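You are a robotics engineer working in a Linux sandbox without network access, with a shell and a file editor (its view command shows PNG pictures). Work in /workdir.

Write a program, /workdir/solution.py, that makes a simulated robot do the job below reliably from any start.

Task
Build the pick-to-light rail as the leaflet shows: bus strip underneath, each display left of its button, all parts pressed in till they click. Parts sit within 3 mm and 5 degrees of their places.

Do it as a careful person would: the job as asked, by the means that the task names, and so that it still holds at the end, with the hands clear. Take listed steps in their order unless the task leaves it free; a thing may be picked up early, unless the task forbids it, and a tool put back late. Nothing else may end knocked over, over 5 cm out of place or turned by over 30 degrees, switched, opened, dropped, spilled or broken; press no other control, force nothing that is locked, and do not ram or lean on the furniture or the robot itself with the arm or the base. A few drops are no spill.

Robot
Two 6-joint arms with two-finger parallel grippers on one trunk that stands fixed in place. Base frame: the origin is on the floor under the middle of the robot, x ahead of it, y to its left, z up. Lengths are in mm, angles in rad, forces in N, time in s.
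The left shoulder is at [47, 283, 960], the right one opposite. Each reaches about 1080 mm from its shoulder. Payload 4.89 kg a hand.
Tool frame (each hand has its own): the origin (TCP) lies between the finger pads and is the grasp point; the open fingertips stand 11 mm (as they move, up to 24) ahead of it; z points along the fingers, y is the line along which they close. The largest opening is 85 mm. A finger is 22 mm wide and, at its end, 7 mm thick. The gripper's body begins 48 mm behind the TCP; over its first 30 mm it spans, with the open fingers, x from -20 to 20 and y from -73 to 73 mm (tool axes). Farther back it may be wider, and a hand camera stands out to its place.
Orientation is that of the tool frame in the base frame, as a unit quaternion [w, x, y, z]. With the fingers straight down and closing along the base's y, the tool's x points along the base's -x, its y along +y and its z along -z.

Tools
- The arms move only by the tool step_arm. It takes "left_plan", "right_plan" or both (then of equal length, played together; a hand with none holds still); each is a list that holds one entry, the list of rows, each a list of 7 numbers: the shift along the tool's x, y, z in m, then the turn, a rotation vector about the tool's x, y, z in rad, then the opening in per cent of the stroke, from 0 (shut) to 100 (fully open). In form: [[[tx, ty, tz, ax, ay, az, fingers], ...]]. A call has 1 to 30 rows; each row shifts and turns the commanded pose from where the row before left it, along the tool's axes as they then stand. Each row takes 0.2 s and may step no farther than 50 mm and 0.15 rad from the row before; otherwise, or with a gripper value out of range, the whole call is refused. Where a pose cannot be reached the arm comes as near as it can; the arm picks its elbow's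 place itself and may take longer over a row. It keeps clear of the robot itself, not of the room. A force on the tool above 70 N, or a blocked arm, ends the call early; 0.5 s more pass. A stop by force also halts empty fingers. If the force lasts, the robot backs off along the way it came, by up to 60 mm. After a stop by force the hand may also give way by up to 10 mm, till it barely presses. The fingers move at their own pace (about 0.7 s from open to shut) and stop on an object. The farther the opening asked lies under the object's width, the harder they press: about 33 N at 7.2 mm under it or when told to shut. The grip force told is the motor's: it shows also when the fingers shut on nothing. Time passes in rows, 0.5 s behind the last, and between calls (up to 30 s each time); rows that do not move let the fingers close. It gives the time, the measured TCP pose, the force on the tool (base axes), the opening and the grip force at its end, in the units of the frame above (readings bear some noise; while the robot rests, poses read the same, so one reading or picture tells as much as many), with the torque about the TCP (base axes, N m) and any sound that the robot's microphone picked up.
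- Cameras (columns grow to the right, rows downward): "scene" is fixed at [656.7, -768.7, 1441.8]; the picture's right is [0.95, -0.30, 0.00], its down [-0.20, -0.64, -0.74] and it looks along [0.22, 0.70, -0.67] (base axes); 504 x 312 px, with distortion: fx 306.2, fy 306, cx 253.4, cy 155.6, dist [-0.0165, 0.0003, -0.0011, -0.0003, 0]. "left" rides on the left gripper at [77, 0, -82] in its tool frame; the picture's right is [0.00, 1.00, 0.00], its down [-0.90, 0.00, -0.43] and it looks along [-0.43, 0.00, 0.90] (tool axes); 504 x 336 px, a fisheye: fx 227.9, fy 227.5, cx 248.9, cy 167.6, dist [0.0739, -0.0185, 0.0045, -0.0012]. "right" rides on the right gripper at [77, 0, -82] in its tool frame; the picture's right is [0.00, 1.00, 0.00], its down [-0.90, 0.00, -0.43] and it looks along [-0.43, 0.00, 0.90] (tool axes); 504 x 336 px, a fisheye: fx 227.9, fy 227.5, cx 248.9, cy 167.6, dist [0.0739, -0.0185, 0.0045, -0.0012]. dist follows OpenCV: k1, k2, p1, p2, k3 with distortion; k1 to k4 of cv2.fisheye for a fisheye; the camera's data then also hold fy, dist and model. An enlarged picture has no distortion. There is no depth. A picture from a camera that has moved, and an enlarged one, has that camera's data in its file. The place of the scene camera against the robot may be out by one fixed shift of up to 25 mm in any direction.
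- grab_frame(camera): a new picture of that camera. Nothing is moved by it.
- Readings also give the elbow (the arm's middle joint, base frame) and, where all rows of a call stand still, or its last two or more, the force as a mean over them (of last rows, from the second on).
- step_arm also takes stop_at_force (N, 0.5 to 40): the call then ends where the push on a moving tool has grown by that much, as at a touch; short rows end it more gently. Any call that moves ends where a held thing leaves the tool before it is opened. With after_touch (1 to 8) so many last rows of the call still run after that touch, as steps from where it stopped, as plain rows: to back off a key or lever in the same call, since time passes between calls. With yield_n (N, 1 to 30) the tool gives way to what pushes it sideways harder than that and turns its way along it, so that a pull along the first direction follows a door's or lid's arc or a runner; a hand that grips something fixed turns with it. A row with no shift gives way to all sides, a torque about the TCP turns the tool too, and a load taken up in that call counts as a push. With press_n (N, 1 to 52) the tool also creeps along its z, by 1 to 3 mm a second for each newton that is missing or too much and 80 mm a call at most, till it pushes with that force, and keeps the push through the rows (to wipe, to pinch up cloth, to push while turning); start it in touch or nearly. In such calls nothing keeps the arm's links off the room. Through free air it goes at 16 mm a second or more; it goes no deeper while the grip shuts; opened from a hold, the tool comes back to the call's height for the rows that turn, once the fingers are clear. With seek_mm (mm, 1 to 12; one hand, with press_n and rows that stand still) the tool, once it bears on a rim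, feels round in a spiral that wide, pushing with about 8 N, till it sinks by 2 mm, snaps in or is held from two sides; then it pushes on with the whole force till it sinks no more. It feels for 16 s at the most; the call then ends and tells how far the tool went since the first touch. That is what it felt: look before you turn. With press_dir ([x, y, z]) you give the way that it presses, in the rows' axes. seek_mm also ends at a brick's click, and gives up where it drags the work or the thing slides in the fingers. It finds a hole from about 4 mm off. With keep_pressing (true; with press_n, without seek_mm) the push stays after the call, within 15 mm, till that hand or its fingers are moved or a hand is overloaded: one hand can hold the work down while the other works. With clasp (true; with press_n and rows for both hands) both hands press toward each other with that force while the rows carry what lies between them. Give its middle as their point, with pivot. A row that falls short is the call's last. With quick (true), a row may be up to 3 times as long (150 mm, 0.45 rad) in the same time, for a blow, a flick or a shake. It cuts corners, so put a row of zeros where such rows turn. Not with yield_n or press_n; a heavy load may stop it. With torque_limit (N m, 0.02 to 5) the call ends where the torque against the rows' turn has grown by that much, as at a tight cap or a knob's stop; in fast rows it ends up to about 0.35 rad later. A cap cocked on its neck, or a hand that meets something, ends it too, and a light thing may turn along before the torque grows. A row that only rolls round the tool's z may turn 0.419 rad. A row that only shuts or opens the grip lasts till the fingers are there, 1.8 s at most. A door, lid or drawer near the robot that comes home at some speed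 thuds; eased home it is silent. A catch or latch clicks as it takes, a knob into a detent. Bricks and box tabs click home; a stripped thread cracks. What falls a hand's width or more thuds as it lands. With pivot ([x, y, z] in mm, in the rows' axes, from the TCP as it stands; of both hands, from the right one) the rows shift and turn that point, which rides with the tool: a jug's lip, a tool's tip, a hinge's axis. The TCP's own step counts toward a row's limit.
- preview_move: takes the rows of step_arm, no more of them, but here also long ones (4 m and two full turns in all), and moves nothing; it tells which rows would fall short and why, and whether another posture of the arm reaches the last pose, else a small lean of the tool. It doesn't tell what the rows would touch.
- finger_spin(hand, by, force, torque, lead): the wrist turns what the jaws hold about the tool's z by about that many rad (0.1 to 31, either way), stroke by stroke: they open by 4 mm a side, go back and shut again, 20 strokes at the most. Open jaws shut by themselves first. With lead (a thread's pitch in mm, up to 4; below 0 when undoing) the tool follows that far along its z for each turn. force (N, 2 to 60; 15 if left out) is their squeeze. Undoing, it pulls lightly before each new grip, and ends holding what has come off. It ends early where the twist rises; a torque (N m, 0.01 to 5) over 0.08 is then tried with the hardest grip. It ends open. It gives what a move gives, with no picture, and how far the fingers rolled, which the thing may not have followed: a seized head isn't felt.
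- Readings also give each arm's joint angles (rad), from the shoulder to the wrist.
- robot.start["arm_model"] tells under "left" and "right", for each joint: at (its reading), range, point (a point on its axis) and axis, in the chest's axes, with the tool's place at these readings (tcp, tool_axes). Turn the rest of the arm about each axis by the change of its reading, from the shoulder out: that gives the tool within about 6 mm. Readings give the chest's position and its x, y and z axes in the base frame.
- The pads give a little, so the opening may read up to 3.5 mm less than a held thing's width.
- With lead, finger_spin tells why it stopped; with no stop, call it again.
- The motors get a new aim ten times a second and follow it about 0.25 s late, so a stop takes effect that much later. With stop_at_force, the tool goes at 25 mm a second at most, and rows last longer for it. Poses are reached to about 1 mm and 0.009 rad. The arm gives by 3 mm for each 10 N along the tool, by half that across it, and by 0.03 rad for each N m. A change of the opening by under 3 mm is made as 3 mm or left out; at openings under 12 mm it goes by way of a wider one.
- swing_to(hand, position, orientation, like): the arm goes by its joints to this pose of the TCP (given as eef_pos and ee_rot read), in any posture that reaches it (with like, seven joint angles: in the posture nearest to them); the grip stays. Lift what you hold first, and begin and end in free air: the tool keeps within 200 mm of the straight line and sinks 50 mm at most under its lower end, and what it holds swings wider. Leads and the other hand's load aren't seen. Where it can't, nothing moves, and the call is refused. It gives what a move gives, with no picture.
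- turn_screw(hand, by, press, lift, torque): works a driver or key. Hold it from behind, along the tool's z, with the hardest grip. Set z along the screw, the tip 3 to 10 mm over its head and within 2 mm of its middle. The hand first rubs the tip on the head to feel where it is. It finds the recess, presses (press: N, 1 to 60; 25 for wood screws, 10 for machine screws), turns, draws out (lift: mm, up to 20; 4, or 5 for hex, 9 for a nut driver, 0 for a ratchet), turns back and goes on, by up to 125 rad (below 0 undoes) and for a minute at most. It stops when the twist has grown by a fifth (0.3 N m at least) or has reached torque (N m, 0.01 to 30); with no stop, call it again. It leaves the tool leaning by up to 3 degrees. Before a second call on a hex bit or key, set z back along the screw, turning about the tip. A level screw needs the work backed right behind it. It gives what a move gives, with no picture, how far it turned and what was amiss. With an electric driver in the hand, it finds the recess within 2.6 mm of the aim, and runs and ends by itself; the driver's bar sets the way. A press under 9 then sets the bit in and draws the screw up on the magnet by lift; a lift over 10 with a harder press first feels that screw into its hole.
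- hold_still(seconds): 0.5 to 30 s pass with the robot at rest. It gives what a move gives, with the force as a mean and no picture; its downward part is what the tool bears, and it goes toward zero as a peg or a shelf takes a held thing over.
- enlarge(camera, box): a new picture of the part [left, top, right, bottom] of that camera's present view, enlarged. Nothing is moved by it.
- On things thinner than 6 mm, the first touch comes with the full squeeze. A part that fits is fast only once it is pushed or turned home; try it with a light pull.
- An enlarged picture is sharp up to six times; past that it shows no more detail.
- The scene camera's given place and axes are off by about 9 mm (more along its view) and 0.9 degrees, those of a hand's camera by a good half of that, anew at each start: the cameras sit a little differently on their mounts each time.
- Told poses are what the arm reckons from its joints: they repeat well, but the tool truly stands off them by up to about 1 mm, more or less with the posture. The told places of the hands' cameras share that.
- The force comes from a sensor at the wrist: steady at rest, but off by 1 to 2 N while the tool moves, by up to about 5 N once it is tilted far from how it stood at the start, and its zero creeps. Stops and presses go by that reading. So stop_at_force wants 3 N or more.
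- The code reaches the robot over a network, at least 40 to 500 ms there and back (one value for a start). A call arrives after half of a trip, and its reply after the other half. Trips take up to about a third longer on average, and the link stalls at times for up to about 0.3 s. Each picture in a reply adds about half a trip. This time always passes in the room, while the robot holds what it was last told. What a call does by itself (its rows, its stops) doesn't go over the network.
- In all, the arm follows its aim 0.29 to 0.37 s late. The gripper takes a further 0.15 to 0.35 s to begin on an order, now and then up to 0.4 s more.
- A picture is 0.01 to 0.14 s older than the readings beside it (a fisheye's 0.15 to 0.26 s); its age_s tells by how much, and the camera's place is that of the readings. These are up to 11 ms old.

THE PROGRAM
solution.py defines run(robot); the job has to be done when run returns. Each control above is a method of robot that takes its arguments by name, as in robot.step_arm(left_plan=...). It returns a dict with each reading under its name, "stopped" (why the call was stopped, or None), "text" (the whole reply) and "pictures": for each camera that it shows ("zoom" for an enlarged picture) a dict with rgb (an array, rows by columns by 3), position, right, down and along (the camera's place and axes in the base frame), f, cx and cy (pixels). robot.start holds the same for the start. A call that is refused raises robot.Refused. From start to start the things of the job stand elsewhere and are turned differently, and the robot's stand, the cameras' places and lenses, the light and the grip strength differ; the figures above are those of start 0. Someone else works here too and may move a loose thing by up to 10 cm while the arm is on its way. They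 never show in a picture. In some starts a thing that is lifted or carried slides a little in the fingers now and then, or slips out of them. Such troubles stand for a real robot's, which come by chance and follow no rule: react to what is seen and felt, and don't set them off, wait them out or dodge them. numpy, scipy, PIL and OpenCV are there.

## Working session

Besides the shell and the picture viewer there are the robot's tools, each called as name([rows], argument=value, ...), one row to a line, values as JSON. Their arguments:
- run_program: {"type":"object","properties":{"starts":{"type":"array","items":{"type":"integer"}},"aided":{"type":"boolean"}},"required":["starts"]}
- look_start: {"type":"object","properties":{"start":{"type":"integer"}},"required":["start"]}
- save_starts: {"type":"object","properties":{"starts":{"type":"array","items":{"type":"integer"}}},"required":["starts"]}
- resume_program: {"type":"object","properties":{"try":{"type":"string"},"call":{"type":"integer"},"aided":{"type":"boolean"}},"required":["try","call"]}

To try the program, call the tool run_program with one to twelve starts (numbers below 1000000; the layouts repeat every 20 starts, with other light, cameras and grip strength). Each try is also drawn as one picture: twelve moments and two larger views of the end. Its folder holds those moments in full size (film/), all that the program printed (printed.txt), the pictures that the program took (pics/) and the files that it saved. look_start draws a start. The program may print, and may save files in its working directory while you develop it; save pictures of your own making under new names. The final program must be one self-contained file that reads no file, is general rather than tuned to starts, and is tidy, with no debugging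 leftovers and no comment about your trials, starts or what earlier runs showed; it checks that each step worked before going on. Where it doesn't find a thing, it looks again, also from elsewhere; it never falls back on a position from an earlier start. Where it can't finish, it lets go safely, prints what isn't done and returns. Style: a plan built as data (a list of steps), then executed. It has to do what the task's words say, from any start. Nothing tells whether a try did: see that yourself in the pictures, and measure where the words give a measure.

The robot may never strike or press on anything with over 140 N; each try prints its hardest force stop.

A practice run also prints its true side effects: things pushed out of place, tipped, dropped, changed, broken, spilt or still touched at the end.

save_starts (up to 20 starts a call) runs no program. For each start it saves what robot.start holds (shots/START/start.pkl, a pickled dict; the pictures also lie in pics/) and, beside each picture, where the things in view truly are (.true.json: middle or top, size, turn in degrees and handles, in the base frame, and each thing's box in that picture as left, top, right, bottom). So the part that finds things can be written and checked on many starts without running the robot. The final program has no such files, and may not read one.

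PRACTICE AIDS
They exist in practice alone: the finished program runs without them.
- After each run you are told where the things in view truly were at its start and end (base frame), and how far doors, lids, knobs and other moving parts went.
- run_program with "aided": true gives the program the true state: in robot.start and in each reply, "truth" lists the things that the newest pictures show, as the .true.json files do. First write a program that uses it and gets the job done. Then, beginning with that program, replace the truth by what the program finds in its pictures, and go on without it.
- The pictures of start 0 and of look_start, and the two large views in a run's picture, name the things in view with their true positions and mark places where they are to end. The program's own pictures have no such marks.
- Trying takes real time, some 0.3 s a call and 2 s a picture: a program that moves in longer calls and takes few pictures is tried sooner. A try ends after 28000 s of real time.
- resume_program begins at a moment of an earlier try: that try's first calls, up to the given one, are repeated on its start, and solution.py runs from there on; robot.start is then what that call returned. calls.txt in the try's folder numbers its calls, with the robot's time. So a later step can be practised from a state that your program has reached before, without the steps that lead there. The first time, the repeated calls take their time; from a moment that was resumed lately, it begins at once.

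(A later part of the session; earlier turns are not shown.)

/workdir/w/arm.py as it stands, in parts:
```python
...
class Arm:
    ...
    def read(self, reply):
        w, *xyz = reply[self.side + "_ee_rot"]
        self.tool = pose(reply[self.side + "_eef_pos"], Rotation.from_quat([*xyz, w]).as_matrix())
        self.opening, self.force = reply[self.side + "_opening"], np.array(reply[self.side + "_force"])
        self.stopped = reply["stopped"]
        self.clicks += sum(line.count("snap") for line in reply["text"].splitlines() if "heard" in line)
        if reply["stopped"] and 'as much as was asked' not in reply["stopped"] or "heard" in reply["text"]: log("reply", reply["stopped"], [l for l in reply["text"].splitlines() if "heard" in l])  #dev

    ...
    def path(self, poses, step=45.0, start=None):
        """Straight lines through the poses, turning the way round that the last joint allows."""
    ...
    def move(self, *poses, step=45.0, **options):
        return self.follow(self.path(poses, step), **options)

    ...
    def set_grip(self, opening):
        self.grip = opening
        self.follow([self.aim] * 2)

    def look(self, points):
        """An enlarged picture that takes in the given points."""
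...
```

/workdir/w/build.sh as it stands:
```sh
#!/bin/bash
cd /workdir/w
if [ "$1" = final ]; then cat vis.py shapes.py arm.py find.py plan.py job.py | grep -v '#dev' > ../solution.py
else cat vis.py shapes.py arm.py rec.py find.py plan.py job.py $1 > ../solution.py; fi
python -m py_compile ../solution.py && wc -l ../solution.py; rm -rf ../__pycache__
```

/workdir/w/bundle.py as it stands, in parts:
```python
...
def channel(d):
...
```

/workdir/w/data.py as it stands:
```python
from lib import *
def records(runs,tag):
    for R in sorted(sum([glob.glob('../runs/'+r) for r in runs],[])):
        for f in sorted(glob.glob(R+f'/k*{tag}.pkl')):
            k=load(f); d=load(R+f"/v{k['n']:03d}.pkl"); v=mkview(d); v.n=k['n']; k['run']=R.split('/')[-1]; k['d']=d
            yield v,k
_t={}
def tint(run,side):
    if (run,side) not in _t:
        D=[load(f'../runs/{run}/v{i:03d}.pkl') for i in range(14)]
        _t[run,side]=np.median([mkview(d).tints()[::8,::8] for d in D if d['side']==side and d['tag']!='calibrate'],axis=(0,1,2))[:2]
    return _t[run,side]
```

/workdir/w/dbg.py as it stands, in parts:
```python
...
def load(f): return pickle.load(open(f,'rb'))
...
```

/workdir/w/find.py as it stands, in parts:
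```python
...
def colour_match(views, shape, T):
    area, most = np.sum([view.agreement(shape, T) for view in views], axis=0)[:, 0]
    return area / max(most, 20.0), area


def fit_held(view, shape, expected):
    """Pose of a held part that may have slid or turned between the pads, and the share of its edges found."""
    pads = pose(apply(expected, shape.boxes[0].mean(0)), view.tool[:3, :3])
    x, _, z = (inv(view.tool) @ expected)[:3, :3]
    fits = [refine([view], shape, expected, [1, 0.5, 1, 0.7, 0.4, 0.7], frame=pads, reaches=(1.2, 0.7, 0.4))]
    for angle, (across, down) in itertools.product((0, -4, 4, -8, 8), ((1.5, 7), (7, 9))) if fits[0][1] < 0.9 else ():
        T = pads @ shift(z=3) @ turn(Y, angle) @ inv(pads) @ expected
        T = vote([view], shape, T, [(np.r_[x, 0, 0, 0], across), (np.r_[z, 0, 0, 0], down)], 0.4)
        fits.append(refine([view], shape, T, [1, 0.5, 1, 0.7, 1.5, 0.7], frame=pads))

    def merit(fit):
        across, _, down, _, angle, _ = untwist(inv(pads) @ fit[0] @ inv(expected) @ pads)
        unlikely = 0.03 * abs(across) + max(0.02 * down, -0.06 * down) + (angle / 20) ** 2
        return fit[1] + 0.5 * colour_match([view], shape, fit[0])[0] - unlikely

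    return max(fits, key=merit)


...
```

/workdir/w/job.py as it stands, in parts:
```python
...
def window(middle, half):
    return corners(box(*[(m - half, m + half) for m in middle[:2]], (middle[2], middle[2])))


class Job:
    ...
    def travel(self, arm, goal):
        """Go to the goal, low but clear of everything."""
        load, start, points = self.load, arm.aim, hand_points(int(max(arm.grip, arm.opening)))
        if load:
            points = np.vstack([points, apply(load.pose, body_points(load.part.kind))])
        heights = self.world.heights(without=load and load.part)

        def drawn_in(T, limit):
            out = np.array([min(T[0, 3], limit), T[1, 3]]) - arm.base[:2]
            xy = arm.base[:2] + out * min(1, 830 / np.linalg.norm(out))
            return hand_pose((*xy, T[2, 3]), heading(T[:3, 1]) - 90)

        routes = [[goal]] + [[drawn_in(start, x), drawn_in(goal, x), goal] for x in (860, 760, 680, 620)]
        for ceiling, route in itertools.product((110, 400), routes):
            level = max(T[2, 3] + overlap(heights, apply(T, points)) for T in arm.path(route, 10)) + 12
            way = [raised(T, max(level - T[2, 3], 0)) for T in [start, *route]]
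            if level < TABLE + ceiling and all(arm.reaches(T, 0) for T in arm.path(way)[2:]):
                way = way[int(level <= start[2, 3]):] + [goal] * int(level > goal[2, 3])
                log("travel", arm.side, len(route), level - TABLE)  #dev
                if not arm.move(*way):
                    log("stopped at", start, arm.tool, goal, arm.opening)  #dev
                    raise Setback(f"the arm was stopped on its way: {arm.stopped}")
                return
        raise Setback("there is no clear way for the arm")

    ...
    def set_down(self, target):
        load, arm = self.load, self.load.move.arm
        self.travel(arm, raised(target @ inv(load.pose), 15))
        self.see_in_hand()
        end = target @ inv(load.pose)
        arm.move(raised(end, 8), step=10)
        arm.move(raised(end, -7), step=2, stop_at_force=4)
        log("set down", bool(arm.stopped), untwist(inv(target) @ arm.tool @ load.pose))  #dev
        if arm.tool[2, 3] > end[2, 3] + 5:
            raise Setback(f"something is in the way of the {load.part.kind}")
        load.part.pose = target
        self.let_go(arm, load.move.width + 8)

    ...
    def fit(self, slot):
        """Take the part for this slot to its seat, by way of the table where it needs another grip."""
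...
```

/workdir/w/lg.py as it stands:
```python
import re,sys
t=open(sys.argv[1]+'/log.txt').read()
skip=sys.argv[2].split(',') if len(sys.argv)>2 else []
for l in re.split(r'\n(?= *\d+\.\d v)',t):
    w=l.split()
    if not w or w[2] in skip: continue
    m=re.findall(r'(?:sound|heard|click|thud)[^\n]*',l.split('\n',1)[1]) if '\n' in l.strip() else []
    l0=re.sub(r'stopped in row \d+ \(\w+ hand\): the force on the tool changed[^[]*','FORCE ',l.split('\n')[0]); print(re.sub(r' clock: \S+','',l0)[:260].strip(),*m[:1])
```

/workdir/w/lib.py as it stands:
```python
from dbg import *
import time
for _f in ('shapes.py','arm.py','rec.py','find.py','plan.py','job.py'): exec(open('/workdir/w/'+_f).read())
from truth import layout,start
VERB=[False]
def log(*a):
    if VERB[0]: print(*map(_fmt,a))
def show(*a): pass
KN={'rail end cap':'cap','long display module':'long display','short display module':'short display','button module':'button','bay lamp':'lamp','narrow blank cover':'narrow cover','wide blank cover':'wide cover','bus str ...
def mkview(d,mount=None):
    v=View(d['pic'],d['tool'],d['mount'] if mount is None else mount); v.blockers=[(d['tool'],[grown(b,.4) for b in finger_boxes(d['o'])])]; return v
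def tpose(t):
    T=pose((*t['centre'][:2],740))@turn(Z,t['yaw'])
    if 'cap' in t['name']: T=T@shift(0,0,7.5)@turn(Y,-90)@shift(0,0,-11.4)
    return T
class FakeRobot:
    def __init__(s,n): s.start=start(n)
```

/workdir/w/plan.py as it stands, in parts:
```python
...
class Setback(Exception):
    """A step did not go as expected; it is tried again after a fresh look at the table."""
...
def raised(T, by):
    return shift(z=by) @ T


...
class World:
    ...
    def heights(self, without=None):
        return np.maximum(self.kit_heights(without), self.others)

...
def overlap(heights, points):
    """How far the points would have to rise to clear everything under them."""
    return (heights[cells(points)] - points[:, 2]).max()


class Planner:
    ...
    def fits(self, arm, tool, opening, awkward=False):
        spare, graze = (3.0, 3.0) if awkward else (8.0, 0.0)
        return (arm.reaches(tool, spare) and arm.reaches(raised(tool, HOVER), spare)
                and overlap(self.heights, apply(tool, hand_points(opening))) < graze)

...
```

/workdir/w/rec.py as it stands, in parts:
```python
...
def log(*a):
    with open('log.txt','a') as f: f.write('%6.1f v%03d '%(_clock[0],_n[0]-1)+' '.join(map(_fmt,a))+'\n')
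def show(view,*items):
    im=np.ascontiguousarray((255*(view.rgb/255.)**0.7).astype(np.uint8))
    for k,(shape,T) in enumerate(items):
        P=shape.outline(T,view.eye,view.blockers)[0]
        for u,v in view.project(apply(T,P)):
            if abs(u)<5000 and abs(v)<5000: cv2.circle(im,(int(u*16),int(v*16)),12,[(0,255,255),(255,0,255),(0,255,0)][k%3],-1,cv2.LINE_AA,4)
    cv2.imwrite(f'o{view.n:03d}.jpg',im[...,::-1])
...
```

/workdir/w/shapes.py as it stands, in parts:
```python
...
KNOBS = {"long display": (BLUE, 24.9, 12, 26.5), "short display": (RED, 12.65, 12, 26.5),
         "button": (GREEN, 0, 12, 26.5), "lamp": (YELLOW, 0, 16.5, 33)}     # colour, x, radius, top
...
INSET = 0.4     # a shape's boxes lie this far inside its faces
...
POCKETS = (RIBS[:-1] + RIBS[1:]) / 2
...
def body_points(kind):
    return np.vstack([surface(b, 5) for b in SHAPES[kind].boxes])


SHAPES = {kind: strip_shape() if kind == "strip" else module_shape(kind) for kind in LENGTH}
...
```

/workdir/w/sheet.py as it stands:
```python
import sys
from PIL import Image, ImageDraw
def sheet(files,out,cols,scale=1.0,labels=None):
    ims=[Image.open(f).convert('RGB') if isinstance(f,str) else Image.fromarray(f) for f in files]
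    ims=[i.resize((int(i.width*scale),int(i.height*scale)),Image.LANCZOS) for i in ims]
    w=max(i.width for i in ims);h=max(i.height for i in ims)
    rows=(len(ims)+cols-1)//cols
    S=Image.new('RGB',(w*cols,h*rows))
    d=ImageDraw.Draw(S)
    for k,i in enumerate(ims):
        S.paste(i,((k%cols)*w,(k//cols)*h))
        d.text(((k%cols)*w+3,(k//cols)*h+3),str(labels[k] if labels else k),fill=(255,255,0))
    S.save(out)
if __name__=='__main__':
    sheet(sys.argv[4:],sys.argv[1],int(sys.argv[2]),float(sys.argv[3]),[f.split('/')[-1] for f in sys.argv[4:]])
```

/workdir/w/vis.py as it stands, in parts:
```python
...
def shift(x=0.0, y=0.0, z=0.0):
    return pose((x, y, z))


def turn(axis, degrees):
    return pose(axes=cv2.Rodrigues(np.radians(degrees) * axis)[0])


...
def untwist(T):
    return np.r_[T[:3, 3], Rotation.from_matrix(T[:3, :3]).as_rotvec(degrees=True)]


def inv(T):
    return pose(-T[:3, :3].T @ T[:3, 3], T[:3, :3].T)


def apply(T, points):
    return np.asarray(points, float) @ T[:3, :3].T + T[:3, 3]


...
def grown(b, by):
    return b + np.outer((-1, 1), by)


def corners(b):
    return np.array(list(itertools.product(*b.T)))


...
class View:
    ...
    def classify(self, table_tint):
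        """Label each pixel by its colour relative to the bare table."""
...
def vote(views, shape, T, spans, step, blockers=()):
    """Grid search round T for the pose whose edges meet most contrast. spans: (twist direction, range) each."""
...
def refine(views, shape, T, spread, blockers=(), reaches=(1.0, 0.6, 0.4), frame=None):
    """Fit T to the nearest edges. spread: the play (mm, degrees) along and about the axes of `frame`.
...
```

View /tmp/s.png

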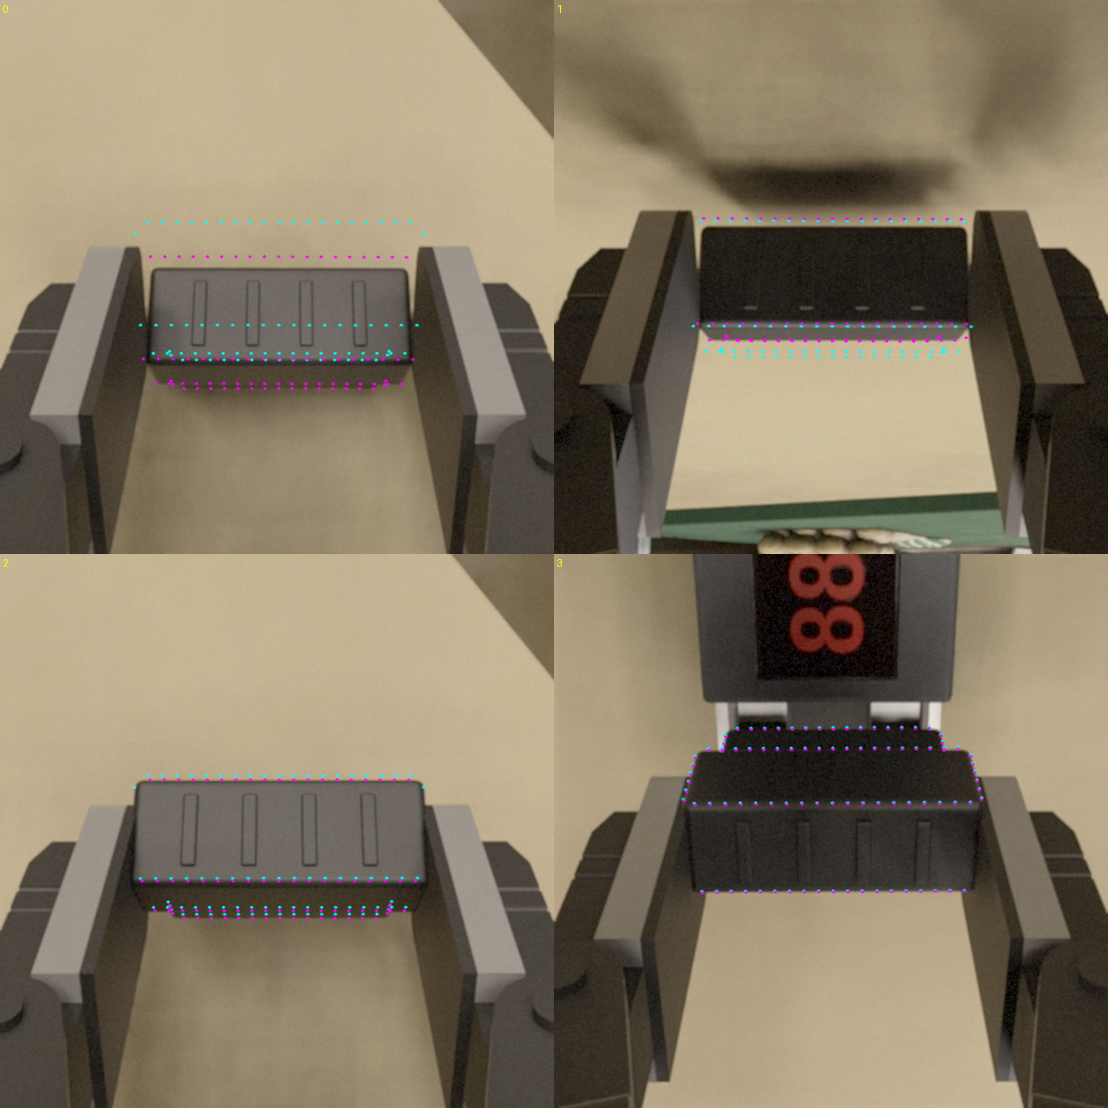

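```bash
cd /workdir/w; python - <<'E'
s=open('find.py').read()
a=s.index('    for angle, (across, down) in itertools.product((0, -4'); b=s.index('    return max(fits, key=merit)')
s=s[:a]+'''    searches = itertools.product((0, -4, 4, -8, 8), ((3, 1.5, 7), (3, 7, 9), (12, 5, 5)))
    for angle, (sag, across, along) in searches if fits[0][1] < 0.9 else ():
        T = shift(z=-sag) @ pads @ turn(Y, angle) @ inv(pads) @ expected
        T = vote([view], shape, T, [(np.r_[x, 0, 0, 0], across), (np.r_[z, 0, 0, 0], along)], 0.4)
        fits.append(refine([view], shape, T, [1, 0.5, 1, 0.7, 1.5, 0.7], frame=pads))

    def merit(fit):
        slide = untwist(inv(pads) @ fit[0] @ inv(expected) @ pads)
        *level, rise = pads[:3, :3] @ slide[:3]
        unlikely = 0.03 * np.hypot(*level) + max(-0.02 * rise, 0.06 * rise) + (slide[4] / 20) ** 2
        return fit[1] + 0.5 * colour_match([view], shape, fit[0])[0] - unlikely

'''+s[b:]
open('find.py','w').write(s)
s=open('job.py').read()
s=s.replace("self.travel(arm, raised(target @ inv(load.pose), 15))","self.travel(arm, raised(target @ inv(load.pose), 22))")
s=s.replace("for T in arm.path(route, 10)) + 12","for T in arm.path(route, 10)) + 15")
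open('job.py','w').write(s)
E
cat > th2.py <<'E'
from data import *
import sys
E=[]
for v,k in records(sys.argv[1:],'hand'):
    sh=SHAPES[k['kind']]; v.classify(tint(k['run'],k['d']['side'])); kind=k['kind']
    if not k['d']['truth']: continue
    T,share=fit_held(v,sh,k['T0'])
    b=np.vstack([corners(grown(b,INSET)) for b in sh.boxes]); mid=(b.min(0)+b.max(0))/2
    if kind in KNOBS and kind!='lamp': mid[2]=11.5
    c=apply(T,mid); tr=[np.array(t['centre']) for t in k['d']['truth'] if KN.get(t['name'])==kind]
    if not tr: continue
    t=min(tr,key=lambda t:np.linalg.norm(t-c)); e=c-t; e0=apply(k['T0'],mid)-t; e1=apply(k['T'],mid)-t; E.append(e)
    if np.linalg.norm(e)>2.6 or np.linalg.norm(e0)>3.5 or share<.6: print(k['run'],k['n'],kind,'share %.2f'%share,'new',e.round(1),'old',e1.round(1),'prior',e0.round(1))
print(len(E),np.median(E,0),np.percentile(np.abs(E),90,axis=0))
E
(python th2.py '019*' > /tmp/a.txt &  python th2.py '018*' > /tmp/b.txt; wait); cat /tmp/a.txt /tmp/b.txt
```

```text
019_start1 78 cap share 0.88 new [-0.7 -0.6 -4.8] old [-0.7 -0.5 -4.6] prior [-0.5 -0.4 -1.9]
019_start1 80 cap share 0.85 new [-0.5 -0.7 -2.6] old [-0.5 -0.7 -2.6] prior [-0.2 -0.5 -0.8]
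019_start10 46 cap share 0.74 new [ 0.1 -1.  -4.5] old [-0.  -0.7 -2.5] prior [-0.1 -0.4 -1.7]
019_start12 26 short display share 0.89 new [ 0.1  0.5 -1.2] old [ 0.1  0.5 -1.2] prior [0.2 0.6 6.9]
019_start12 38 cap share 0.75 new [0.6 0.9 4.4] old [ 1.   1.2 10. ] prior [-0.8 -1.5 15.1]
019_start12 39 cap share 0.82 new [-5.8 -9.6  2.6] old [-3.7 -6.2  1.4] prior [-5.6 -9.2  3.8]
019_start12 53 cap share 0.77 new [-1.  -1.4 -3.7] old [-1.  -1.4 -3.6] prior [-1.  -1.4 -1.5]
019_start13 39 cap share 0.28 new [-4.2 -2.4 -1.3] old [-4.2 -2.4 -1.3] prior [-4.  -2.7 -0.8]
019_start13 40 cap share 0.36 new [-3.5 -1.  -1.7] old [-3.6 -1.  -1.9] prior [-3.4 -1.7 -0.2]
019_start13 54 cap share 0.36 new [-4.1 -1.9 -0.2] old [-4.1 -1.9 -0.2] prior [-4.1 -1.9 -0.7]
019_start13 55 cap share 0.34 new [-3.4 -2.  -1.5] old [-3.6 -1.8 -2.4] prior [-3.4 -2.3 -0.8]
019_start13 76 cap share 0.28 new [-4.   1.5  0.1] old [-4.   1.5  0.1] prior [-3.8  1.9  0.3]
019_start13 77 cap share 0.35 new [-1.2  4.2 -0.3] old [-1.2  4.2 -0.4] prior [-0.9  4.4 -0.1]
019_start13 91 cap share 0.30 new [-3.7  0.3 -0.6] old [-3.7  0.4 -0.4] prior [-3.8  0.6  0.3]
019_start13 92 cap share 0.32 new [-2.3  3.4 -0.9] old [-2.3  3.4 -1. ] prior [-2.3  3.6 -0.3]
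019_start13 106 cap share 0.26 new [-4.1  0.9 -0.2] old [-4.1  0.9 -0.2] prior [-4.1  0.7  0.2]
019_start13 107 cap share 0.34 new [-1.8  4.1 -1.4] old [-1.8  4.1 -1.4] prior [-1.9  4.1 -1. ]
019_start13 121 cap share 0.30 new [-1.6  3.7 -0.2] old [-1.5  3.8  0.1] prior [-1.5  3.9  0.3]
019_start13 122 cap share 0.29 new [-1.4  3.5 -0.6] old [-1.5  3.5 -0.8] prior [-1.3  3.6 -0.1]
019_start13 136 cap share 0.29 new [-3.9  1.8 -1.1] old [-3.6  2.1 -0.5] prior [-3.5  2.5 -0.4]
019_start13 137 cap share 0.34 new [-1.9  3.1 -0.6] old [-1.7  3.5 -0.4] prior [-1.3  3.7 -0.2]
019_start13 151 cap share 0.28 new [-2.8  3.9 -1.1] old [-2.8  3.9 -1.2] prior [-2.5  4.  -0.2]
019_start13 152 cap share 0.34 new [-2.5  3.2 -1.5] old [-2.1  3.4 -1. ] prior [-2.   3.5 -0.3]
019_start13 166 cap share 0.28 new [-1.6  3.2  0.1] old [-1.6  3.2  0.1] prior [-1.5  3.3 -0.1]
019_start13 167 cap share 0.33 new [-1.6  4.2 -0.3] old [-1.6  4.3 -0. ] prior [-1.4  4.4  0.2]
019_start6 54 cap share 0.78 new [ 0.4 -1.2 -3.1] old [ 0.4 -1.1 -3.1] prior [ 0.3 -1.1 -0.8]
019_start6 61 cap share 0.72 new [ 0.4 -0.4 -2.8] old [-0.6 -1.1 -0.8] prior [-0.  -0.8  0. ]
118 [-0.17  0.08 -0.62] [2.04 2.14 1.73]
018_start1 35 lamp share 0.91 new [ 0.2 -1.3 -1. ] old [ 0.2 -1.3 -1. ] prior [ 0.1 -0.7  4.2]
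018_start15 45 cap share 0.76 new [ 1.   0.7 -3.2] old [ 0.9  0.6 -2.7] prior [ 0.7  0.4 -0.7]
018_start17 51 cap share 0.95 new [-0.1  0.8 -4.5] old [-0.6  0.3  0.4] prior [-0.1  0.7 -0.6]
018_start4 19 long display share 0.85 new [-0.3 -0.2 -0.6] old [-0.2 -0.3 -1.7] prior [-0.3 -0.4  3.7]
018_start4 48 cap share 0.75 new [ 1.2  0.1 -3.1] old [ 1.4  0.1 -3.7] prior [ 0.3 -0.  -2.1]
018_start8 56 cap share 0.84 new [ 0.3 -0.7 -2.8] old [ 1.4  0.3 -0.4] prior [1.2 0.1 0.8]
018_start8 58 cap share 0.90 new [-0.3  1.4 -2.5] old [-0.3  1.4 -2.5] prior [-0.4  0.7 -2. ]
018_start8 62 cap share 0.83 new [-0.4 -0.7 -3.8] old [-0.4 -0.7 -3.8] prior [-0.1 -0.  -0.8]
117 [-0.09  0.14 -0.77] [0.99 1.21 1.94]
```

```bash
cd /workdir/w; python - <<'E'
s=open('job.py').read()
s=s.replace('''        arm.move(raised(end, 8), step=10)
        arm.move(raised(end, -7), step=2, stop_at_force=4)
''','''        arm.move(raised(end, 14), step=10)
        arm.move(raised(end, -8), step=2, stop_at_force=4)
''').replace("if arm.tool[2, 3] > end[2, 3] + 5:","if arm.tool[2, 3] > end[2, 3] + 8:")
open('job.py','w').write(s)
E
cat > inject.py <<'E'


# ---- dev: let go of parts over the rail to exercise the recovery
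_insert=Job.insert; _rng=[None]; _left=[3]; _done=set()
def _drop(self,slot):
    if _rng[0] is None:
        _rng[0]=np.random.default_rng(int(abs(self.world.channel[1,3])*10)+SEED)
        _left[0]=set(_rng[0].choice(13,COUNT,replace=False).tolist()); log('INJECT plan',_left[0])
    if slot in _left[0]:
        _left[0].discard(slot); r=_rng[0]
        load,world=self.load,self.world; arm=load.move.arm
        k=r.choice([0.05,0.4,1,1]); d=np.array([r.uniform(-45,45),r.uniform(-40,40)])*k
        seated=inv(world.channel)@load.move.target
        T=raised(world.channel@shift(*d)@seated@turn(Z,r.uniform(-25,25)*k)@inv(load.pose),28)
        pts=apply(T@load.pose,body_points(load.part.kind)); T=raised(T,max(0,overlap(world.heights(without=load.part),pts)+15))
        self.travel(arm,T); log('INJECT drop',load.part.kind,slot,d)
        arm.set_grip(load.move.width+6); arm.move(raised(arm.aim,25)); arm.set_grip(0)
        v=arm.look(window(apply(world.channel,(POCKETS[slot]+d[0],d[1],18)),80)); show(v); log('INJECT view')
        raise Setback('injected drop')
    return _insert(self,slot)
Job.insert=_drop
SEED=0; COUNT=3
E
./build.sh inject.py; python lg.py ../runs/019_start1 found,pressing,rail,touch,press | grep -B4 -A3 "left the tool" | cut -c1-200
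```

```text
1458 ../solution.py
339.3 v047 travel left 1 63.30
342.7 v048 pick button left 0.99 0.93 [0.34 0.21 -0.21 -0.00 0.14 -0.04]
349.5 v048 gripped 0.10 [-0.20 -0.10 0.50] [-0.15 -0.14 0.26 -0.03 0.01 0.09]
349.5 v048 travel left 1 81.92
351.5 v048 reply stopped in row 5 (left hand): the held thing left the tool; the commanded pose is now the measured one []
351.5 v048 stopped at <839.1 365.8 773.7|38.7 20.1 -0.0> <836.4 320.5 821.2|42.9 20.1 -0.0> <802.3 -201.3 811.8|93.5 20.0 -0.0> 0.00
351.5 v048 SETBACK fit the button in place 11 from the arrow the arm was stopped on its way: stopped in row 5 (left hand): the held thing left the tool; the commanded pose is now the measured one
356.7 v048 travel left 1 56.74
361.8 v050 travel left 1 55.36
365.1 v052 travel left 1 22.99
--
435.0 v063 travel left 1 71.02
439.2 v064 pick cap left 0.95 0.92 [-0.07 -0.54 -1.50 -0.04 0.10 0.00]
445.5 v064 gripped 0.10 [-0.30 0.10 0.00] [-0.31 0.41 0.33 -0.02 -0.46 -0.08]
445.5 v064 travel left 1 73.06
449.3 v064 reply stopped in row 15 (left hand): the held thing left the tool; the commanded pose is now the measured one []
449.3 v064 stopped at <915.7 124.9 765.0|138.8 -0.2 0.0> <850.3 38.3 812.9|58.2 -0.4 -0.2> <660.5 -215.7 779.9|-176.2 -0.5 0.0> 0.00
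449.3 v064 SETBACK fit the cap in place 1 from the arrow the arm was stopped on its way: stopped in row 15 (left hand): the held thing left the tool; the commanded pose is now the measured one
454.3 v064 travel left 1 58.24
459.8 v066 travel left 1 58.27
462.9 v068 travel left 1 22.99
```

run_program(starts=[13,14,16,18], aided=true)

```text
start 13: the program ran to its end; ended at 925 s after 422 calls; force stops 0; side effects: none; picture: runs/020_start13/film.png
truly, at the start (base frame, mm): light rail channel middle [806.0, -58.0, 749.0], turned -90.0 degrees; bus strip middle [733.0, 36.0, 754.0], turned -92.0 degrees; rail end cap middle [1016.0, -240.0, 748.0], turned 106.0 degrees; long display module middle [708.0, -414.0, 751.0], turned -55.0 degrees; narrow blank cover middle [647.0, 60.0, 749.0], turned -60.0 degrees; short display module middle [987.0, 166.0, 751.0], turned 107.0 degrees; wide blank cover middle [948.0, -216.0, 749.0], turned -71.0 degrees; button module middle [703.0, -326.0, 751.0], turned -159.0 degrees; narrow blank cover middle [643.0, -112.0, 749.0], turned -9.0 degrees; short display module middle [899.0, -142.0, 751.0], turned -78.0 degrees; wide blank cover middle [940.0, -37.0, 749.0], turned 146.0 degrees; button module middle [771.0, 365.0, 751.0], turned 123.0 degrees; bay lamp middle [660.0, 218.0, 757.0], turned -79.0 degrees; rail end cap middle [933.0, 51.0, 748.0], turned -149.0 degrees
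truly, at the end (base frame, mm): light rail channel middle [793.0, -56.0, 749.0], turned -88.0 degrees; bus strip middle [793.0, -56.0, 757.0], turned -88.0 degrees; long display module middle [788.0, 131.0, 761.0], turned -88.0 degrees; narrow blank cover middle [790.0, 78.0, 760.0], turned -88.0 degrees; short display module middle [796.0, -140.0, 762.0], turned -88.0 degrees; wide blank cover middle [797.0, -184.0, 760.0], turned -88.0 degrees; button module middle [794.0, -71.0, 761.0], turned -88.0 degrees; narrow blank cover middle [795.0, -100.0, 760.0], turned -88.0 degrees; short display module middle [791.0, 38.0, 761.0], turned -88.0 degrees; wide blank cover middle [793.0, -36.0, 760.0], turned 91.0 degrees; button module middle [798.0, -219.0, 761.0], turned 91.0 degrees; bay lamp middle [799.0, -261.0, 767.0], turned -88.0 degrees; rail end cap middle [787.0, 180.0, 762.0], turned -89.0 degrees
fit the short display in place 4 from the arrow: injected drop
fit the cap in place 13 from the arrow: injected drop
fit the narrow cover in place 8 from the arrow: injected drop
The rail is built.

start 14: the program ran to its end; ended at 801 s after 413 calls; force stops 0; side effects: none; picture: runs/020_start14/film.png
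truly, at the start (base frame, mm): light rail channel middle [795.0, 140.0, 749.0], turned -95.0 degrees; bus strip middle [707.0, 74.0, 754.0], turned -93.0 degrees; rail end cap middle [961.0, -234.0, 748.0], turned -57.0 degrees; long display module middle [776.0, -340.0, 751.0], turned -116.0 degrees; narrow blank cover middle [640.0, 469.0, 749.0], turned 132.0 degrees; short display module middle [975.0, 194.0, 751.0], turned -13.0 degrees; wide blank cover middle [1000.0, 23.0, 749.0], turned -107.0 degrees; button module middle [802.0, -186.0, 751.0], turned -69.0 degrees; narrow blank cover middle [632.0, 57.0, 749.0], turned 47.0 degrees; short display module middle [681.0, -239.0, 751.0], turned -54.0 degrees; wide blank cover middle [890.0, 126.0, 749.0], turned -179.0 degrees; button module middle [899.0, 264.0, 751.0], turned 101.0 degrees; bay lamp middle [816.0, 510.0, 757.0], turned 150.0 degrees; rail end cap middle [947.0, 378.0, 748.0], turned -19.0 degrees
truly, at the end (base frame, mm): light rail channel middle [787.0, 142.0, 749.0], turned -95.0 degrees; bus strip middle [787.0, 143.0, 757.0], turned -95.0 degrees; rail end cap middle [766.0, -93.0, 762.0], turned -95.0 degrees; long display module middle [804.0, 328.0, 761.0], turned -96.0 degrees; narrow blank cover middle [783.0, 98.0, 760.0], turned 84.0 degrees; short display module middle [796.0, 236.0, 761.0], turned -95.0 degrees; wide blank cover middle [776.0, 14.0, 760.0], turned -95.0 degrees; button module middle [773.0, -20.0, 761.0], turned -95.0 degrees; narrow blank cover middle [799.0, 275.0, 760.0], turned 85.0 degrees; short display module middle [780.0, 59.0, 761.0], turned -95.0 degrees; wide blank cover middle [789.0, 162.0, 760.0], turned -95.0 degrees; button module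 middle [786.0, 127.0, 761.0], turned 85.0 degrees; bay lamp middle [769.0, -62.0, 767.0], turned 85.0 degrees; rail end cap middle [809.0, 377.0, 762.0], turned 85.0 degrees
fit the short display in place 4 from the arrow: injected drop
fit the short display in place 9 from the arrow: the arm was stopped on its way: stopped in row 7 (left hand): the held thing left the tool; the commanded pose is now the measured one
fit the narrow cover in place 3 from the arrow: injected drop
The rail is built.

start 16: the program ran to its end; ended at 1154 s after 550 calls; force stops 0; side effects: none; picture: runs/020_start16/film.png
truly, at the start (base frame, mm): light rail channel middle [859.0, -138.0, 749.0], turned -89.0 degrees; bus strip middle [717.0, -98.0, 754.0], turned -98.0 degrees; rail end cap middle [847.0, -460.0, 748.0], turned 50.0 degrees; long display module middle [757.0, -477.0, 751.0], turned 80.0 degrees; narrow blank cover middle [888.0, 158.0, 749.0], turned -6.0 degrees; short display module middle [821.0, 287.0, 751.0], turned 131.0 degrees; wide blank cover middle [993.0, -400.0, 749.0], turned 78.0 degrees; button module middle [688.0, -445.0, 751.0], turned -66.0 degrees; narrow blank cover middle [797.0, -263.0, 749.0], turned 24.0 degrees; short display module middle [924.0, -474.0, 751.0], turned -26.0 degrees; wide blank cover middle [794.0, -60.0, 749.0], turned 177.0 degrees; button module middle [967.0, 60.0, 751.0], turned 131.0 degrees; bay lamp middle [747.0, 271.0, 757.0], turned -4.0 degrees; rail end cap middle [803.0, 204.0, 748.0], turned -110.0 degrees
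truly, at the end (base frame, mm): light rail channel middle [851.0, -138.0, 749.0], turned -89.0 degrees; bus strip middle [851.0, -139.0, 757.0], turned -89.0 degrees; rail end cap middle [854.0, -374.0, 762.0], turned 91.0 degrees; long display module middle [849.0, 48.0, 761.0], turned -89.0 degrees; narrow blank cover middle [850.0, -5.0, 760.0], turned -89.0 degrees; short display module middle [850.0, -44.0, 761.0], turned -89.0 degrees; wide blank cover middle [853.0, -267.0, 760.0], turned 91.0 degrees; button module middle [853.0, -301.0, 761.0], turned -89.0 degrees; narrow blank cover middle [849.0, -5.0, 779.0], turned 91.0 degrees; short display module middle [852.0, -222.0, 762.0], turned -89.0 degrees; wide blank cover middle [851.0, -119.0, 760.0], turned 91.0 degrees; button module middle [851.0, -153.0, 761.0], turned 91.0 degrees; bay lamp middle [854.0, -343.0, 767.0], turned -89.0 degrees; rail end cap middle [848.0, 98.0, 762.0], turned -89.0 degrees
fit the strip in place 5 from the arrow: injected drop
fit the long display in place 2 from the arrow: the long display is no longer where it was
fit the button in place 11 from the arrow: injected drop
fit the cap in place 13 from the arrow: the arm was stopped on its way: stopped in row 6 (right hand): the held thing left the tool; the commanded pose is now the measured one
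fit the narrow cover in place 3 from the arrow: injected drop
fit the narrow cover in place 8 from the arrow: the narrow cover cannot be reached
fit the narrow cover in place 8 from the arrow: no narrow cover was found
fit the narrow cover in place 8 from the arrow: the narrow cover cannot be reached
fit the narrow cover in place 8 from the arrow: no narrow cover was found
fit the narrow cover in place 8 from the arrow: no narrow cover was found
fit the narrow cover in place 8 from the arrow: the narrow cover cannot be reached
fit the narrow cover in place 8 from the arrow: the narrow cover cannot be reached
Not done: fit the narrow cover in place 8 from the arrow

start 18: the program ran to its end; ended at 1378 s after 660 calls; force stops 0; side effects: none; picture: runs/020_start18/film.png
truly, at the start (base frame, mm): light rail channel middle [791.0, -4.0, 749.0], turned -87.0 degrees; bus strip middle [719.0, -29.0, 754.0], turned -90.0 degrees; rail end cap middle [750.0, -365.0, 748.0], turned 145.0 degrees; long display module middle [666.0, -169.0, 751.0], turned 90.0 degrees; narrow blank cover middle [823.0, 320.0, 749.0], turned 179.0 degrees; short display module middle [663.0, 245.0, 751.0], turned 151.0 degrees; wide blank cover middle [854.0, -308.0, 749.0], turned 175.0 degrees; button module middle [944.0, -405.0, 751.0], turned -146.0 degrees; narrow blank cover middle [986.0, 99.0, 749.0], turned 23.0 degrees; short display module middle [983.0, -301.0, 751.0], turned 171.0 degrees; wide blank cover middle [940.0, -154.0, 749.0], turned -5.0 degrees; button module middle [885.0, 35.0, 751.0], turned -125.0 degrees; bay lamp middle [629.0, 63.0, 757.0], turned -100.0 degrees; rail end cap middle [883.0, 142.0, 748.0], turned 39.0 degrees
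truly, at the end (base frame, mm): light rail channel middle [798.0, 5.0, 749.0], turned -86.0 degrees; bus strip middle [797.0, 5.0, 757.0], turned -86.0 degrees; rail end cap middle [816.0, -230.0, 762.0], turned 94.0 degrees; long display module middle [784.0, 190.0, 761.0], turned -86.0 degrees; narrow blank cover middle [788.0, 138.0, 760.0], turned 95.0 degrees; short display module middle [791.0, 99.0, 762.0], turned -86.0 degrees; wide blank cover middle [807.0, -123.0, 760.0], turned -86.0 degrees; button module middle [810.0, -158.0, 761.0], turned -85.0 degrees; narrow blank cover middle [801.0, -39.0, 760.0], turned -86.0 degrees; short display module middle [804.0, -78.0, 762.0], turned -86.0 degrees; wide blank cover middle [796.0, 24.0, 760.0], turned -86.0 degrees; button module middle [799.0, -10.0, 762.0], turned -86.0 degrees; bay lamp middle [813.0, -199.0, 767.0], turned -85.0 degrees; rail end cap middle [780.0, 240.0, 762.0], turned 94.0 degrees
fit the short display in place 9 from the arrow: injected drop
fit the short display in place 9 from the arrow: the channel is no longer where it was
fit the short display in place 9 from the arrow: the short display was not found again
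fit the short display in place 9 from the arrow: the short display was not found again
fit the short display in place 9 from the arrow: the short display was not seen in the hand
fit the short display in place 9 from the arrow: no short display was found
fit the button in place 7 from the arrow: injected drop
fit the cap in place 1 from the arrow: injected drop
The rail is built.
```

```bash
cd /workdir; for s in 13 16; do echo == $s; python w/lg.py runs/020_start$s found,travel,pressing,gripped,channel | awk '/INJECT drop/{n=14} n-->0' | cut -c1-150 | tail -32; done; ls runs/020_start13/film
```

```text
== 13
200.1 v035 rail 0.58 [0.36 -5.05 0.02 0.03 0.02 0.23]
207.0 v035 push touch 12.56 True
210.8 v036 rail 0.61 [-0.21 -2.36 -0.02 -0.14 -0.02 -0.09]
210.8 v036 seat short display 0.49 [0.07 0.12 7.62 0.81 -0.68 0.43]
221.4 v036 comb -87.65 0 <796.2 30.7 784.3|-89.1 0.0 0.0> 0.28 42.00 [-0.10 -0.20 2.70]
231.1 v036 put aside <656.7 -30.1 773.7|-89.0 -0.1 0.1> 42.00 FORCE
259.1 v048 move short display 3 left True 54 <661.5 -21.8 772.6|-88.4 0.0 0.0> <796.9 38.2 750.0|-88.2 -0.0 -0.0>
286.2 v049 pick short display left 0.86 0.74 [1.40 -0.88 -0.68 0.03 -0.11 -0.14]
296.6 v050 in hand short display 0.97 [-0.27 0.06 0.23 -0.09 -0.47 0.05]
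296.6 v051 rail 0.90 [1.34 -0.31 -0.55 -0.04 0.17 -0.00]
302.7 v051 touch True [-0.32 -0.04 5.25 0.09 -0.02 0.31]
600.5 v077 INJECT drop cap 12 [-17.43 38.96]
605.4 v078 INJECT view
605.4 v078 SETBACK fit the cap in place 13 from the arrow injected drop
637.4 v090 move cap 12 right False 54 <843.4 -299.4 765.3|-4.0 0.0 0.0> <645.4 142.7 747.5|176.0 -90.0 0.0>
654.2 v091 pick cap right 0.75 0.92 [-0.74 0.94 0.38 -0.26 0.00 0.01]
665.0 v092 in hand cap 0.93 [0.17 0.03 -0.10 0.13 1.89 -0.18]
670.1 v092 set down True [-0.34 0.10 -0.07 -0.09 0.06 -0.17]
673.6 v092 move cap 12 left False 54 <672.6 140.8 765.1|-4.0 45.0 -0.0> <656.0 -30.0 740.0|176.0 0.0 0.0>
682.2 v093 pick cap left 0.75 0.99 [-0.69 0.56 -0.96 0.07 -0.01 -0.00]
693.7 v094 in hand cap 0.96 [-0.28 0.13 -0.04 -0.01 -0.25 0.05]
698.4 v094 set down True [-0.10 -0.36 0.22 0.12 0.12 -0.18]
702.0 v094 move cap 12 right True 54 <660.5 -30.3 772.6|-4.0 0.0 0.0> <803.8 -291.4 750.0|91.7 0.0 0.0>
710.6 v095 pick cap right 0.85 0.88 [0.44 -1.01 -0.81 0.00 0.01 -0.28]
721.8 v096 in hand cap 0.96 [-0.32 0.05 0.02 -0.01 0.15 -0.01]
859.0 v107 INJECT drop narrow cover 7 [0.20 -0.97]
863.7 v108 INJECT view
863.7 v108 SETBACK fit the narrow cover in place 8 from the arrow injected drop
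902.9 v121 rail 0.72 [0.85 0.06 -0.45 -0.24 0.03 0.17]
911.9 v121 push touch 2.43 True
914.4 v121 reply None ['heard: snap']
916.2 v121 pushed 1 1.43
== 16
165.3 v031 rail 0.97 [-0.04 0.10 -0.60 0.07 0.03 -0.02]
165.3 v031 seat strip 0.95 [0.59 -0.03 -0.49 0.08 0.41 0.24]
165.3 v031 move long display 1 right True 54 <758.9 -473.8 773.7|80.5 10.0 0.0> <855.6 48.2 750.0|-88.8 0.0 0.0>
169.7 v032 pick long display right 0.14 -1.57 [6.21 8.34 0.02 -0.00 0.01 2.04]
411.9 v060 INJECT drop button 10 [3.93 14.48]
416.6 v061 INJECT view
416.6 v061 SETBACK fit the button in place 11 from the arrow injected drop
468.9 v074 rail 0.81 [-0.34 -0.37 -0.69 0.12 0.12 0.10]
474.4 v074 push touch 26.37 True
477.8 v075 rail 0.84 [-0.23 -0.00 -0.69 0.02 0.09 0.02]
477.8 v075 seat button 0.22 [-0.05 0.00 0.62 0.40 -0.66 -0.32]
486.9 v075 comb 167.06 0 <859.1 -304.0 784.3|-88.6 0.0 0.0> 1.38 43.60 [2.90 -0.40 1.40]
497.0 v075 put aside <704.3 -54.5 776.6|-88.8 0.2 0.0> 42.80 FORCE
526.0 v087 move button 10 left False 54 <705.8 -16.5 766.0|-71.3 -38.0 0.0> <704.0 -54.0 740.0|-116.3 0.0 0.0>
547.7 v088 pick button left 0.82 0.91 [-0.80 -0.26 -2.53 -0.91 0.05 -0.01]
559.0 v089 in hand button 1.00 [-0.51 0.07 0.09 0.07 2.39 0.03]
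564.5 v089 set down True [-0.71 -0.54 -3.01 -0.01 0.33 -0.21]
567.6 v089 move button 10 right True 54 <704.0 -54.0 772.6|-116.3 0.0 0.0> <857.8 -300.0 750.0|-89.0 -0.0 -0.0>
884.3 v124 INJECT drop narrow cover 2 [1.78 0.56]
889.3 v125 INJECT view
889.3 v125 SETBACK fit the narrow cover in place 3 from the arrow injected drop
915.0 v137 move narrow cover 2 right True 54 <790.0 -262.1 772.6|5.9 0.0 0.0> <849.2 -4.0 750.0|90.9 -0.0 -0.0>
927.8 v138 pick narrow cover right 0.91 0.98 [0.23 0.01 -0.59 0.01 -0.03 0.73]
938.7 v139 in hand narrow cover 0.97 [0.20 0.07 0.03 0.07 -0.25 -0.19]
938.7 v140 rail 0.86 [-0.15 0.37 -0.60 -0.00 -0.00 0.08]
944.1 v140 touch True [0.49 -0.07 20.48 -0.19 -0.35 -0.07]
946.6 v140 reply None ['heard: snap']
948.2 v140 press 26 1 [0.30 0.60 3.90] [-0.02 0.97 19.19 0.22 0.06 -0.07]
952.0 v140 SETBACK fit the narrow cover in place 8 from the arrow the narrow cover cannot be reached
978.7 v152 SETBACK fit the narrow cover in place 8 from the arrow no narrow cover was found
1009.3 v164 SETBACK fit the narrow cover in place 8 from the arrow the narrow cover cannot be reached
1043.2 v176 SETBACK fit the narrow cover in place 8 from the arrow no narrow cover was found
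00_0s.png
01_28s.png
02_84s.png
03_111s.png
04_145s.png
05_224s.png
06_297s.png
07_413s.png
08_512s.png
09_632s.png
10_874s.png
11_925s.png
```

```bash
cd /workdir; python w/lg.py runs/020_start16 | grep "found narrow" | cut -c1-150; python w/lg.py runs/020_start18 travel,pressing,gripped,channel,found | awk '/INJECT drop short/{n=42} n-->0' | cut -c1-150;  python w/sheet.py /tmp/s.png 3 0.8 runs/020_start13/film/11_925s.png runs/020_start16/o125.jpg runs/020_start16/o061.jpg
```

```text
30.2 v013 found narrow cover 0.73 <797.8 -263.0 740.0|22.9 0.0 -0.0> 1.00
30.2 v013 found narrow cover 0.59 <886.5 160.2 740.0|-6.3 0.0 -0.0> 1.00
105.6 v027 found narrow cover 0.61 <886.8 160.3 740.0|-4.8 0.0 0.0> 1.00
105.6 v027 found narrow cover 0.80 <790.4 -262.0 740.0|6.4 -0.0 0.0> 1.00
194.8 v044 found narrow cover 0.54 <886.5 162.3 740.0|-5.8 0.0 0.0> 1.00
194.8 v044 found narrow cover 0.77 <789.7 -262.2 740.0|7.5 0.0 0.0> 1.00
194.8 v044 found narrow cover 0.44 <1158.3 299.3 758.5|-5.5 0.0 0.0> 0.77
446.4 v073 found narrow cover 0.56 <886.4 160.4 740.0|173.8 -0.0 0.0> 1.00
446.4 v073 found narrow cover 0.74 <790.1 -262.1 740.0|6.0 0.0 -0.0> 1.00
526.0 v087 found narrow cover 0.62 <886.9 160.0 740.0|-5.8 0.0 0.0> 1.00
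526.0 v087 found narrow cover 0.76 <790.3 -261.9 740.0|6.2 0.0 0.0> 1.00
735.2 v112 found narrow cover 0.52 <886.4 162.2 740.0|-6.0 0.0 0.0> 1.00
735.2 v112 found narrow cover 0.84 <789.8 -262.2 740.0|7.2 0.0 0.0> 1.00
915.0 v137 found narrow cover 0.74 <790.0 -262.1 740.0|5.9 0.0 0.0> 1.00
915.0 v137 found narrow cover 0.54 <1159.4 302.2 740.0|-5.5 -0.0 0.0> 0.77
915.0 v137 found narrow cover 0.21 <1167.5 -478.4 740.0|10.5 0.0 -0.0> 0.78
915.0 v137 found narrow cover 0.32 <1107.9 -173.5 740.0|9.2 0.0 -0.0> 0.55
915.0 v137 found narrow cover 0.58 <1161.2 319.8 740.0|-5.9 -0.0 -0.0> 0.81
978.7 v152 found narrow cover 0.29 <1164.9 -463.1 740.0|9.0 0.0 -0.0> 0.72
978.7 v152 found narrow cover 0.45 <1168.0 302.9 740.0|174.0 -0.0 -0.0> 0.60
978.7 v152 found narrow cover 0.28 <1105.8 -192.4 740.0|10.7 -0.0 -0.0> 0.41
1009.3 v164 found narrow cover 0.53 <1158.4 298.7 740.0|174.0 0.0 -0.0> 0.74
1009.3 v164 found narrow cover 0.23 <1167.8 -482.6 740.0|9.4 0.0 -0.0> 0.74
1009.3 v164 found narrow cover 0.29 <1152.5 324.0 740.0|-5.4 -0.0 0.0> 0.82
1009.3 v164 found narrow cover 0.27 <1108.1 -173.3 740.0|12.4 0.0 0.0> 0.55
1043.2 v176 found narrow cover 0.44 <1165.9 286.2 758.5|-5.9 -0.0 -0.0> 0.69
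1043.2 v176 found narrow cover 0.21 <1167.8 -484.3 740.0|9.2 0.0 -0.0> 0.71
1043.2 v176 found narrow cover 0.32 <1102.8 -174.2 740.0|9.7 -0.0 -0.0> 0.58
1074.5 v188 found narrow cover 0.47 <1167.4 297.4 740.0|-5.7 0.0 0.0> 0.53
1074.5 v188 found narrow cover 0.36 <1165.8 -470.1 740.0|11.7 0.0 0.0> 0.68
1074.5 v188 found narrow cover 0.30 <1108.2 -170.8 740.0|9.4 0.0 -0.0> 0.56
1104.7 v200 found narrow cover 0.52 <1158.7 298.9 740.0|174.2 0.0 0.0> 0.82
1104.7 v200 found narrow cover 0.24 <1167.5 -481.1 740.0|10.3 0.0 -0.0> 0.68
1104.7 v200 found narrow cover 0.26 <1108.1 -173.4 740.0|11.6 0.0 0.0> 0.56
1104.7 v200 found narrow cover 0.35 <1156.9 320.6 740.0|174.2 -0.0 0.0> 0.82
1139.0 v212 found narrow cover 0.48 <1159.5 297.9 740.0|-5.8 -0.0 -0.0> 0.77
1139.0 v212 found narrow cover 0.21 <1165.2 -470.7 740.0|9.3 0.0 -0.0> 0.73
1139.0 v212 found narrow cover 0.28 <1103.0 -173.9 740.0|8.0 -0.0 -0.0> 0.58
1139.0 v212 found narrow cover 0.55 <1161.6 319.4 740.0|-5.4 -0.0 0.0> 0.83
165.1 v024 INJECT drop short display 8 [-39.63 15.24]
169.7 v025 INJECT view
169.7 v025 SETBACK fit the short display in place 9 from the arrow injected drop
219.6 v038 rail 0.85 [-0.51 0.73 -0.49 -0.07 -0.02 0.24]
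226.5 v038 push touch 8.18 True
230.5 v038 pushed 0 -14.32
234.4 v038 pushed 0 -14.72
237.8 v039 rail 0.27 [2.21 6.27 0.02 0.02 -0.02 0.08]
237.8 v039 SETBACK fit the short display in place 9 from the arrow the channel is no longer where it was
280.5 v052 rail 0.79 [0.38 -0.16 -0.26 -0.02 -0.01 0.11]
285.2 v052 push touch 24.14 True
288.7 v053 rail 0.72 [-0.09 0.03 -0.19 0.00 -0.01 0.01]
288.7 v053 seat short display 0.43 [-0.02 -0.03 -0.57 -0.39 0.13 -0.13]
298.4 v053 comb 55.79 0 <807.7 -50.3 784.3|-85.3 0.0 0.0> -0.32 22.80 [-0.20 0.30 0.40]
308.1 v053 put aside <656.2 -111.5 767.3|-85.4 0.0 0.0> 22.80 FORCE
335.8 v065 SETBACK fit the short display in place 9 from the arrow the short display was not found again
396.5 v078 rail 0.99 [0.10 -0.42 -0.35 -0.02 0.02 0.07]
403.8 v078 push touch -2.97 False
415.8 v078 comb 55.66 0 <807.5 -50.1 784.3|-85.3 0.0 0.0> -0.72 0.00 [-0.50 -0.20 0.50]
423.9 v078 comb 44.50 0 <806.6 -39.0 784.3|-85.3 0.0 0.0> -0.02 0.00 [-0.70 -0.10 0.40]
432.5 v078 comb 37.66 0 <806.0 -32.2 784.3|-85.3 0.0 0.0> -0.42 0.00 [-0.30 -0.10 1.40]
440.4 v078 comb 73.66 0 <809.0 -68.0 784.3|-85.3 0.0 0.0> -0.22 0.00 [-0.10 -0.20 0.40]
448.6 v078 comb 84.00 0 <809.8 -78.3 784.3|-85.3 0.0 0.0> 0.08 0.00 [-0.50 0.00 1.00]
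456.5 v078 comb 19.66 0 <804.6 -14.2 784.3|-85.3 0.0 0.0> -0.92 0.00 [-0.80 -0.40 1.10]
465.5 v078 comb 91.66 0 <810.5 -86.0 784.3|-85.3 0.0 0.0> 0.08 0.00 [0.00 -0.10 1.10]
474.5 v078 comb 15.00 0 <804.2 -9.6 784.3|-85.3 0.0 0.0> -0.22 0.00 [0.10 -0.30 0.30]
483.4 v078 comb 1.66 0 <803.1 3.7 784.3|-85.3 0.0 0.0> -0.72 0.00 [-0.40 -0.20 0.60]
492.1 v078 comb 109.66 0 <811.9 -103.9 784.3|-85.3 0.0 0.0> 0.28 0.00 [-0.50 0.20 0.90]
501.5 v078 comb -16.34 0 <801.6 21.7 784.3|-85.3 0.0 0.0> -0.42 0.00 [-1.00 -0.30 0.50]
510.4 v078 comb 127.66 0 <813.4 -121.8 784.3|-85.3 0.0 0.0> -0.42 0.00 [-0.60 0.20 0.50]
519.0 v078 comb 128.50 0 <813.5 -122.7 784.3|-85.3 0.0 0.0> -0.52 0.00 [-0.40 -0.10 0.60]
527.8 v078 comb -19.50 0 <801.4 24.8 784.3|-85.3 0.0 0.0> 0.58 0.00 [-0.50 0.20 0.60]
536.4 v078 comb -34.34 0 <800.2 39.6 796.7|-85.3 0.0 0.0> 0.18 0.00 [-0.30 -0.30 1.40]
545.3 v078 comb 145.66 0 <814.9 -139.8 784.3|-85.3 0.0 0.0> -0.52 0.00 [-1.00 0.40 1.00]
554.2 v078 comb -50.00 0 <798.9 55.2 796.7|-85.3 0.0 0.0> -0.22 0.00 [-0.40 0.20 0.90]
563.2 v078 comb 163.00 0 <816.3 -157.1 784.3|-85.3 0.0 0.0> -0.22 0.00 [-1.00 -0.20 0.60]
572.3 v078 comb -52.34 0 <798.7 57.5 796.7|-85.3 0.0 0.0> 0.28 0.00 [-0.60 0.10 0.80]
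581.4 v078 comb 163.66 0 <816.4 -157.7 784.3|-85.3 0.0 0.0> -0.02 0.00 [-0.20 -0.30 1.20]
583.2 v078 SETBACK fit the short display in place 9 from the arrow the short display was not found again
609.8 v090 move short display 8 left False 41 <654.6 -108.9 766.4|94.3 0.0 0.0> <669.5 -126.0 760.0|-85.7 -0.0 90.0>
641.4 v091 pick short display left 0.89 0.93 [-0.98 -0.37 0.50 0.06 0.44 0.13]
648.1 v092 in hand short display 0.38 [-0.45 0.02 0.25 0.01 0.11 -0.04]
```

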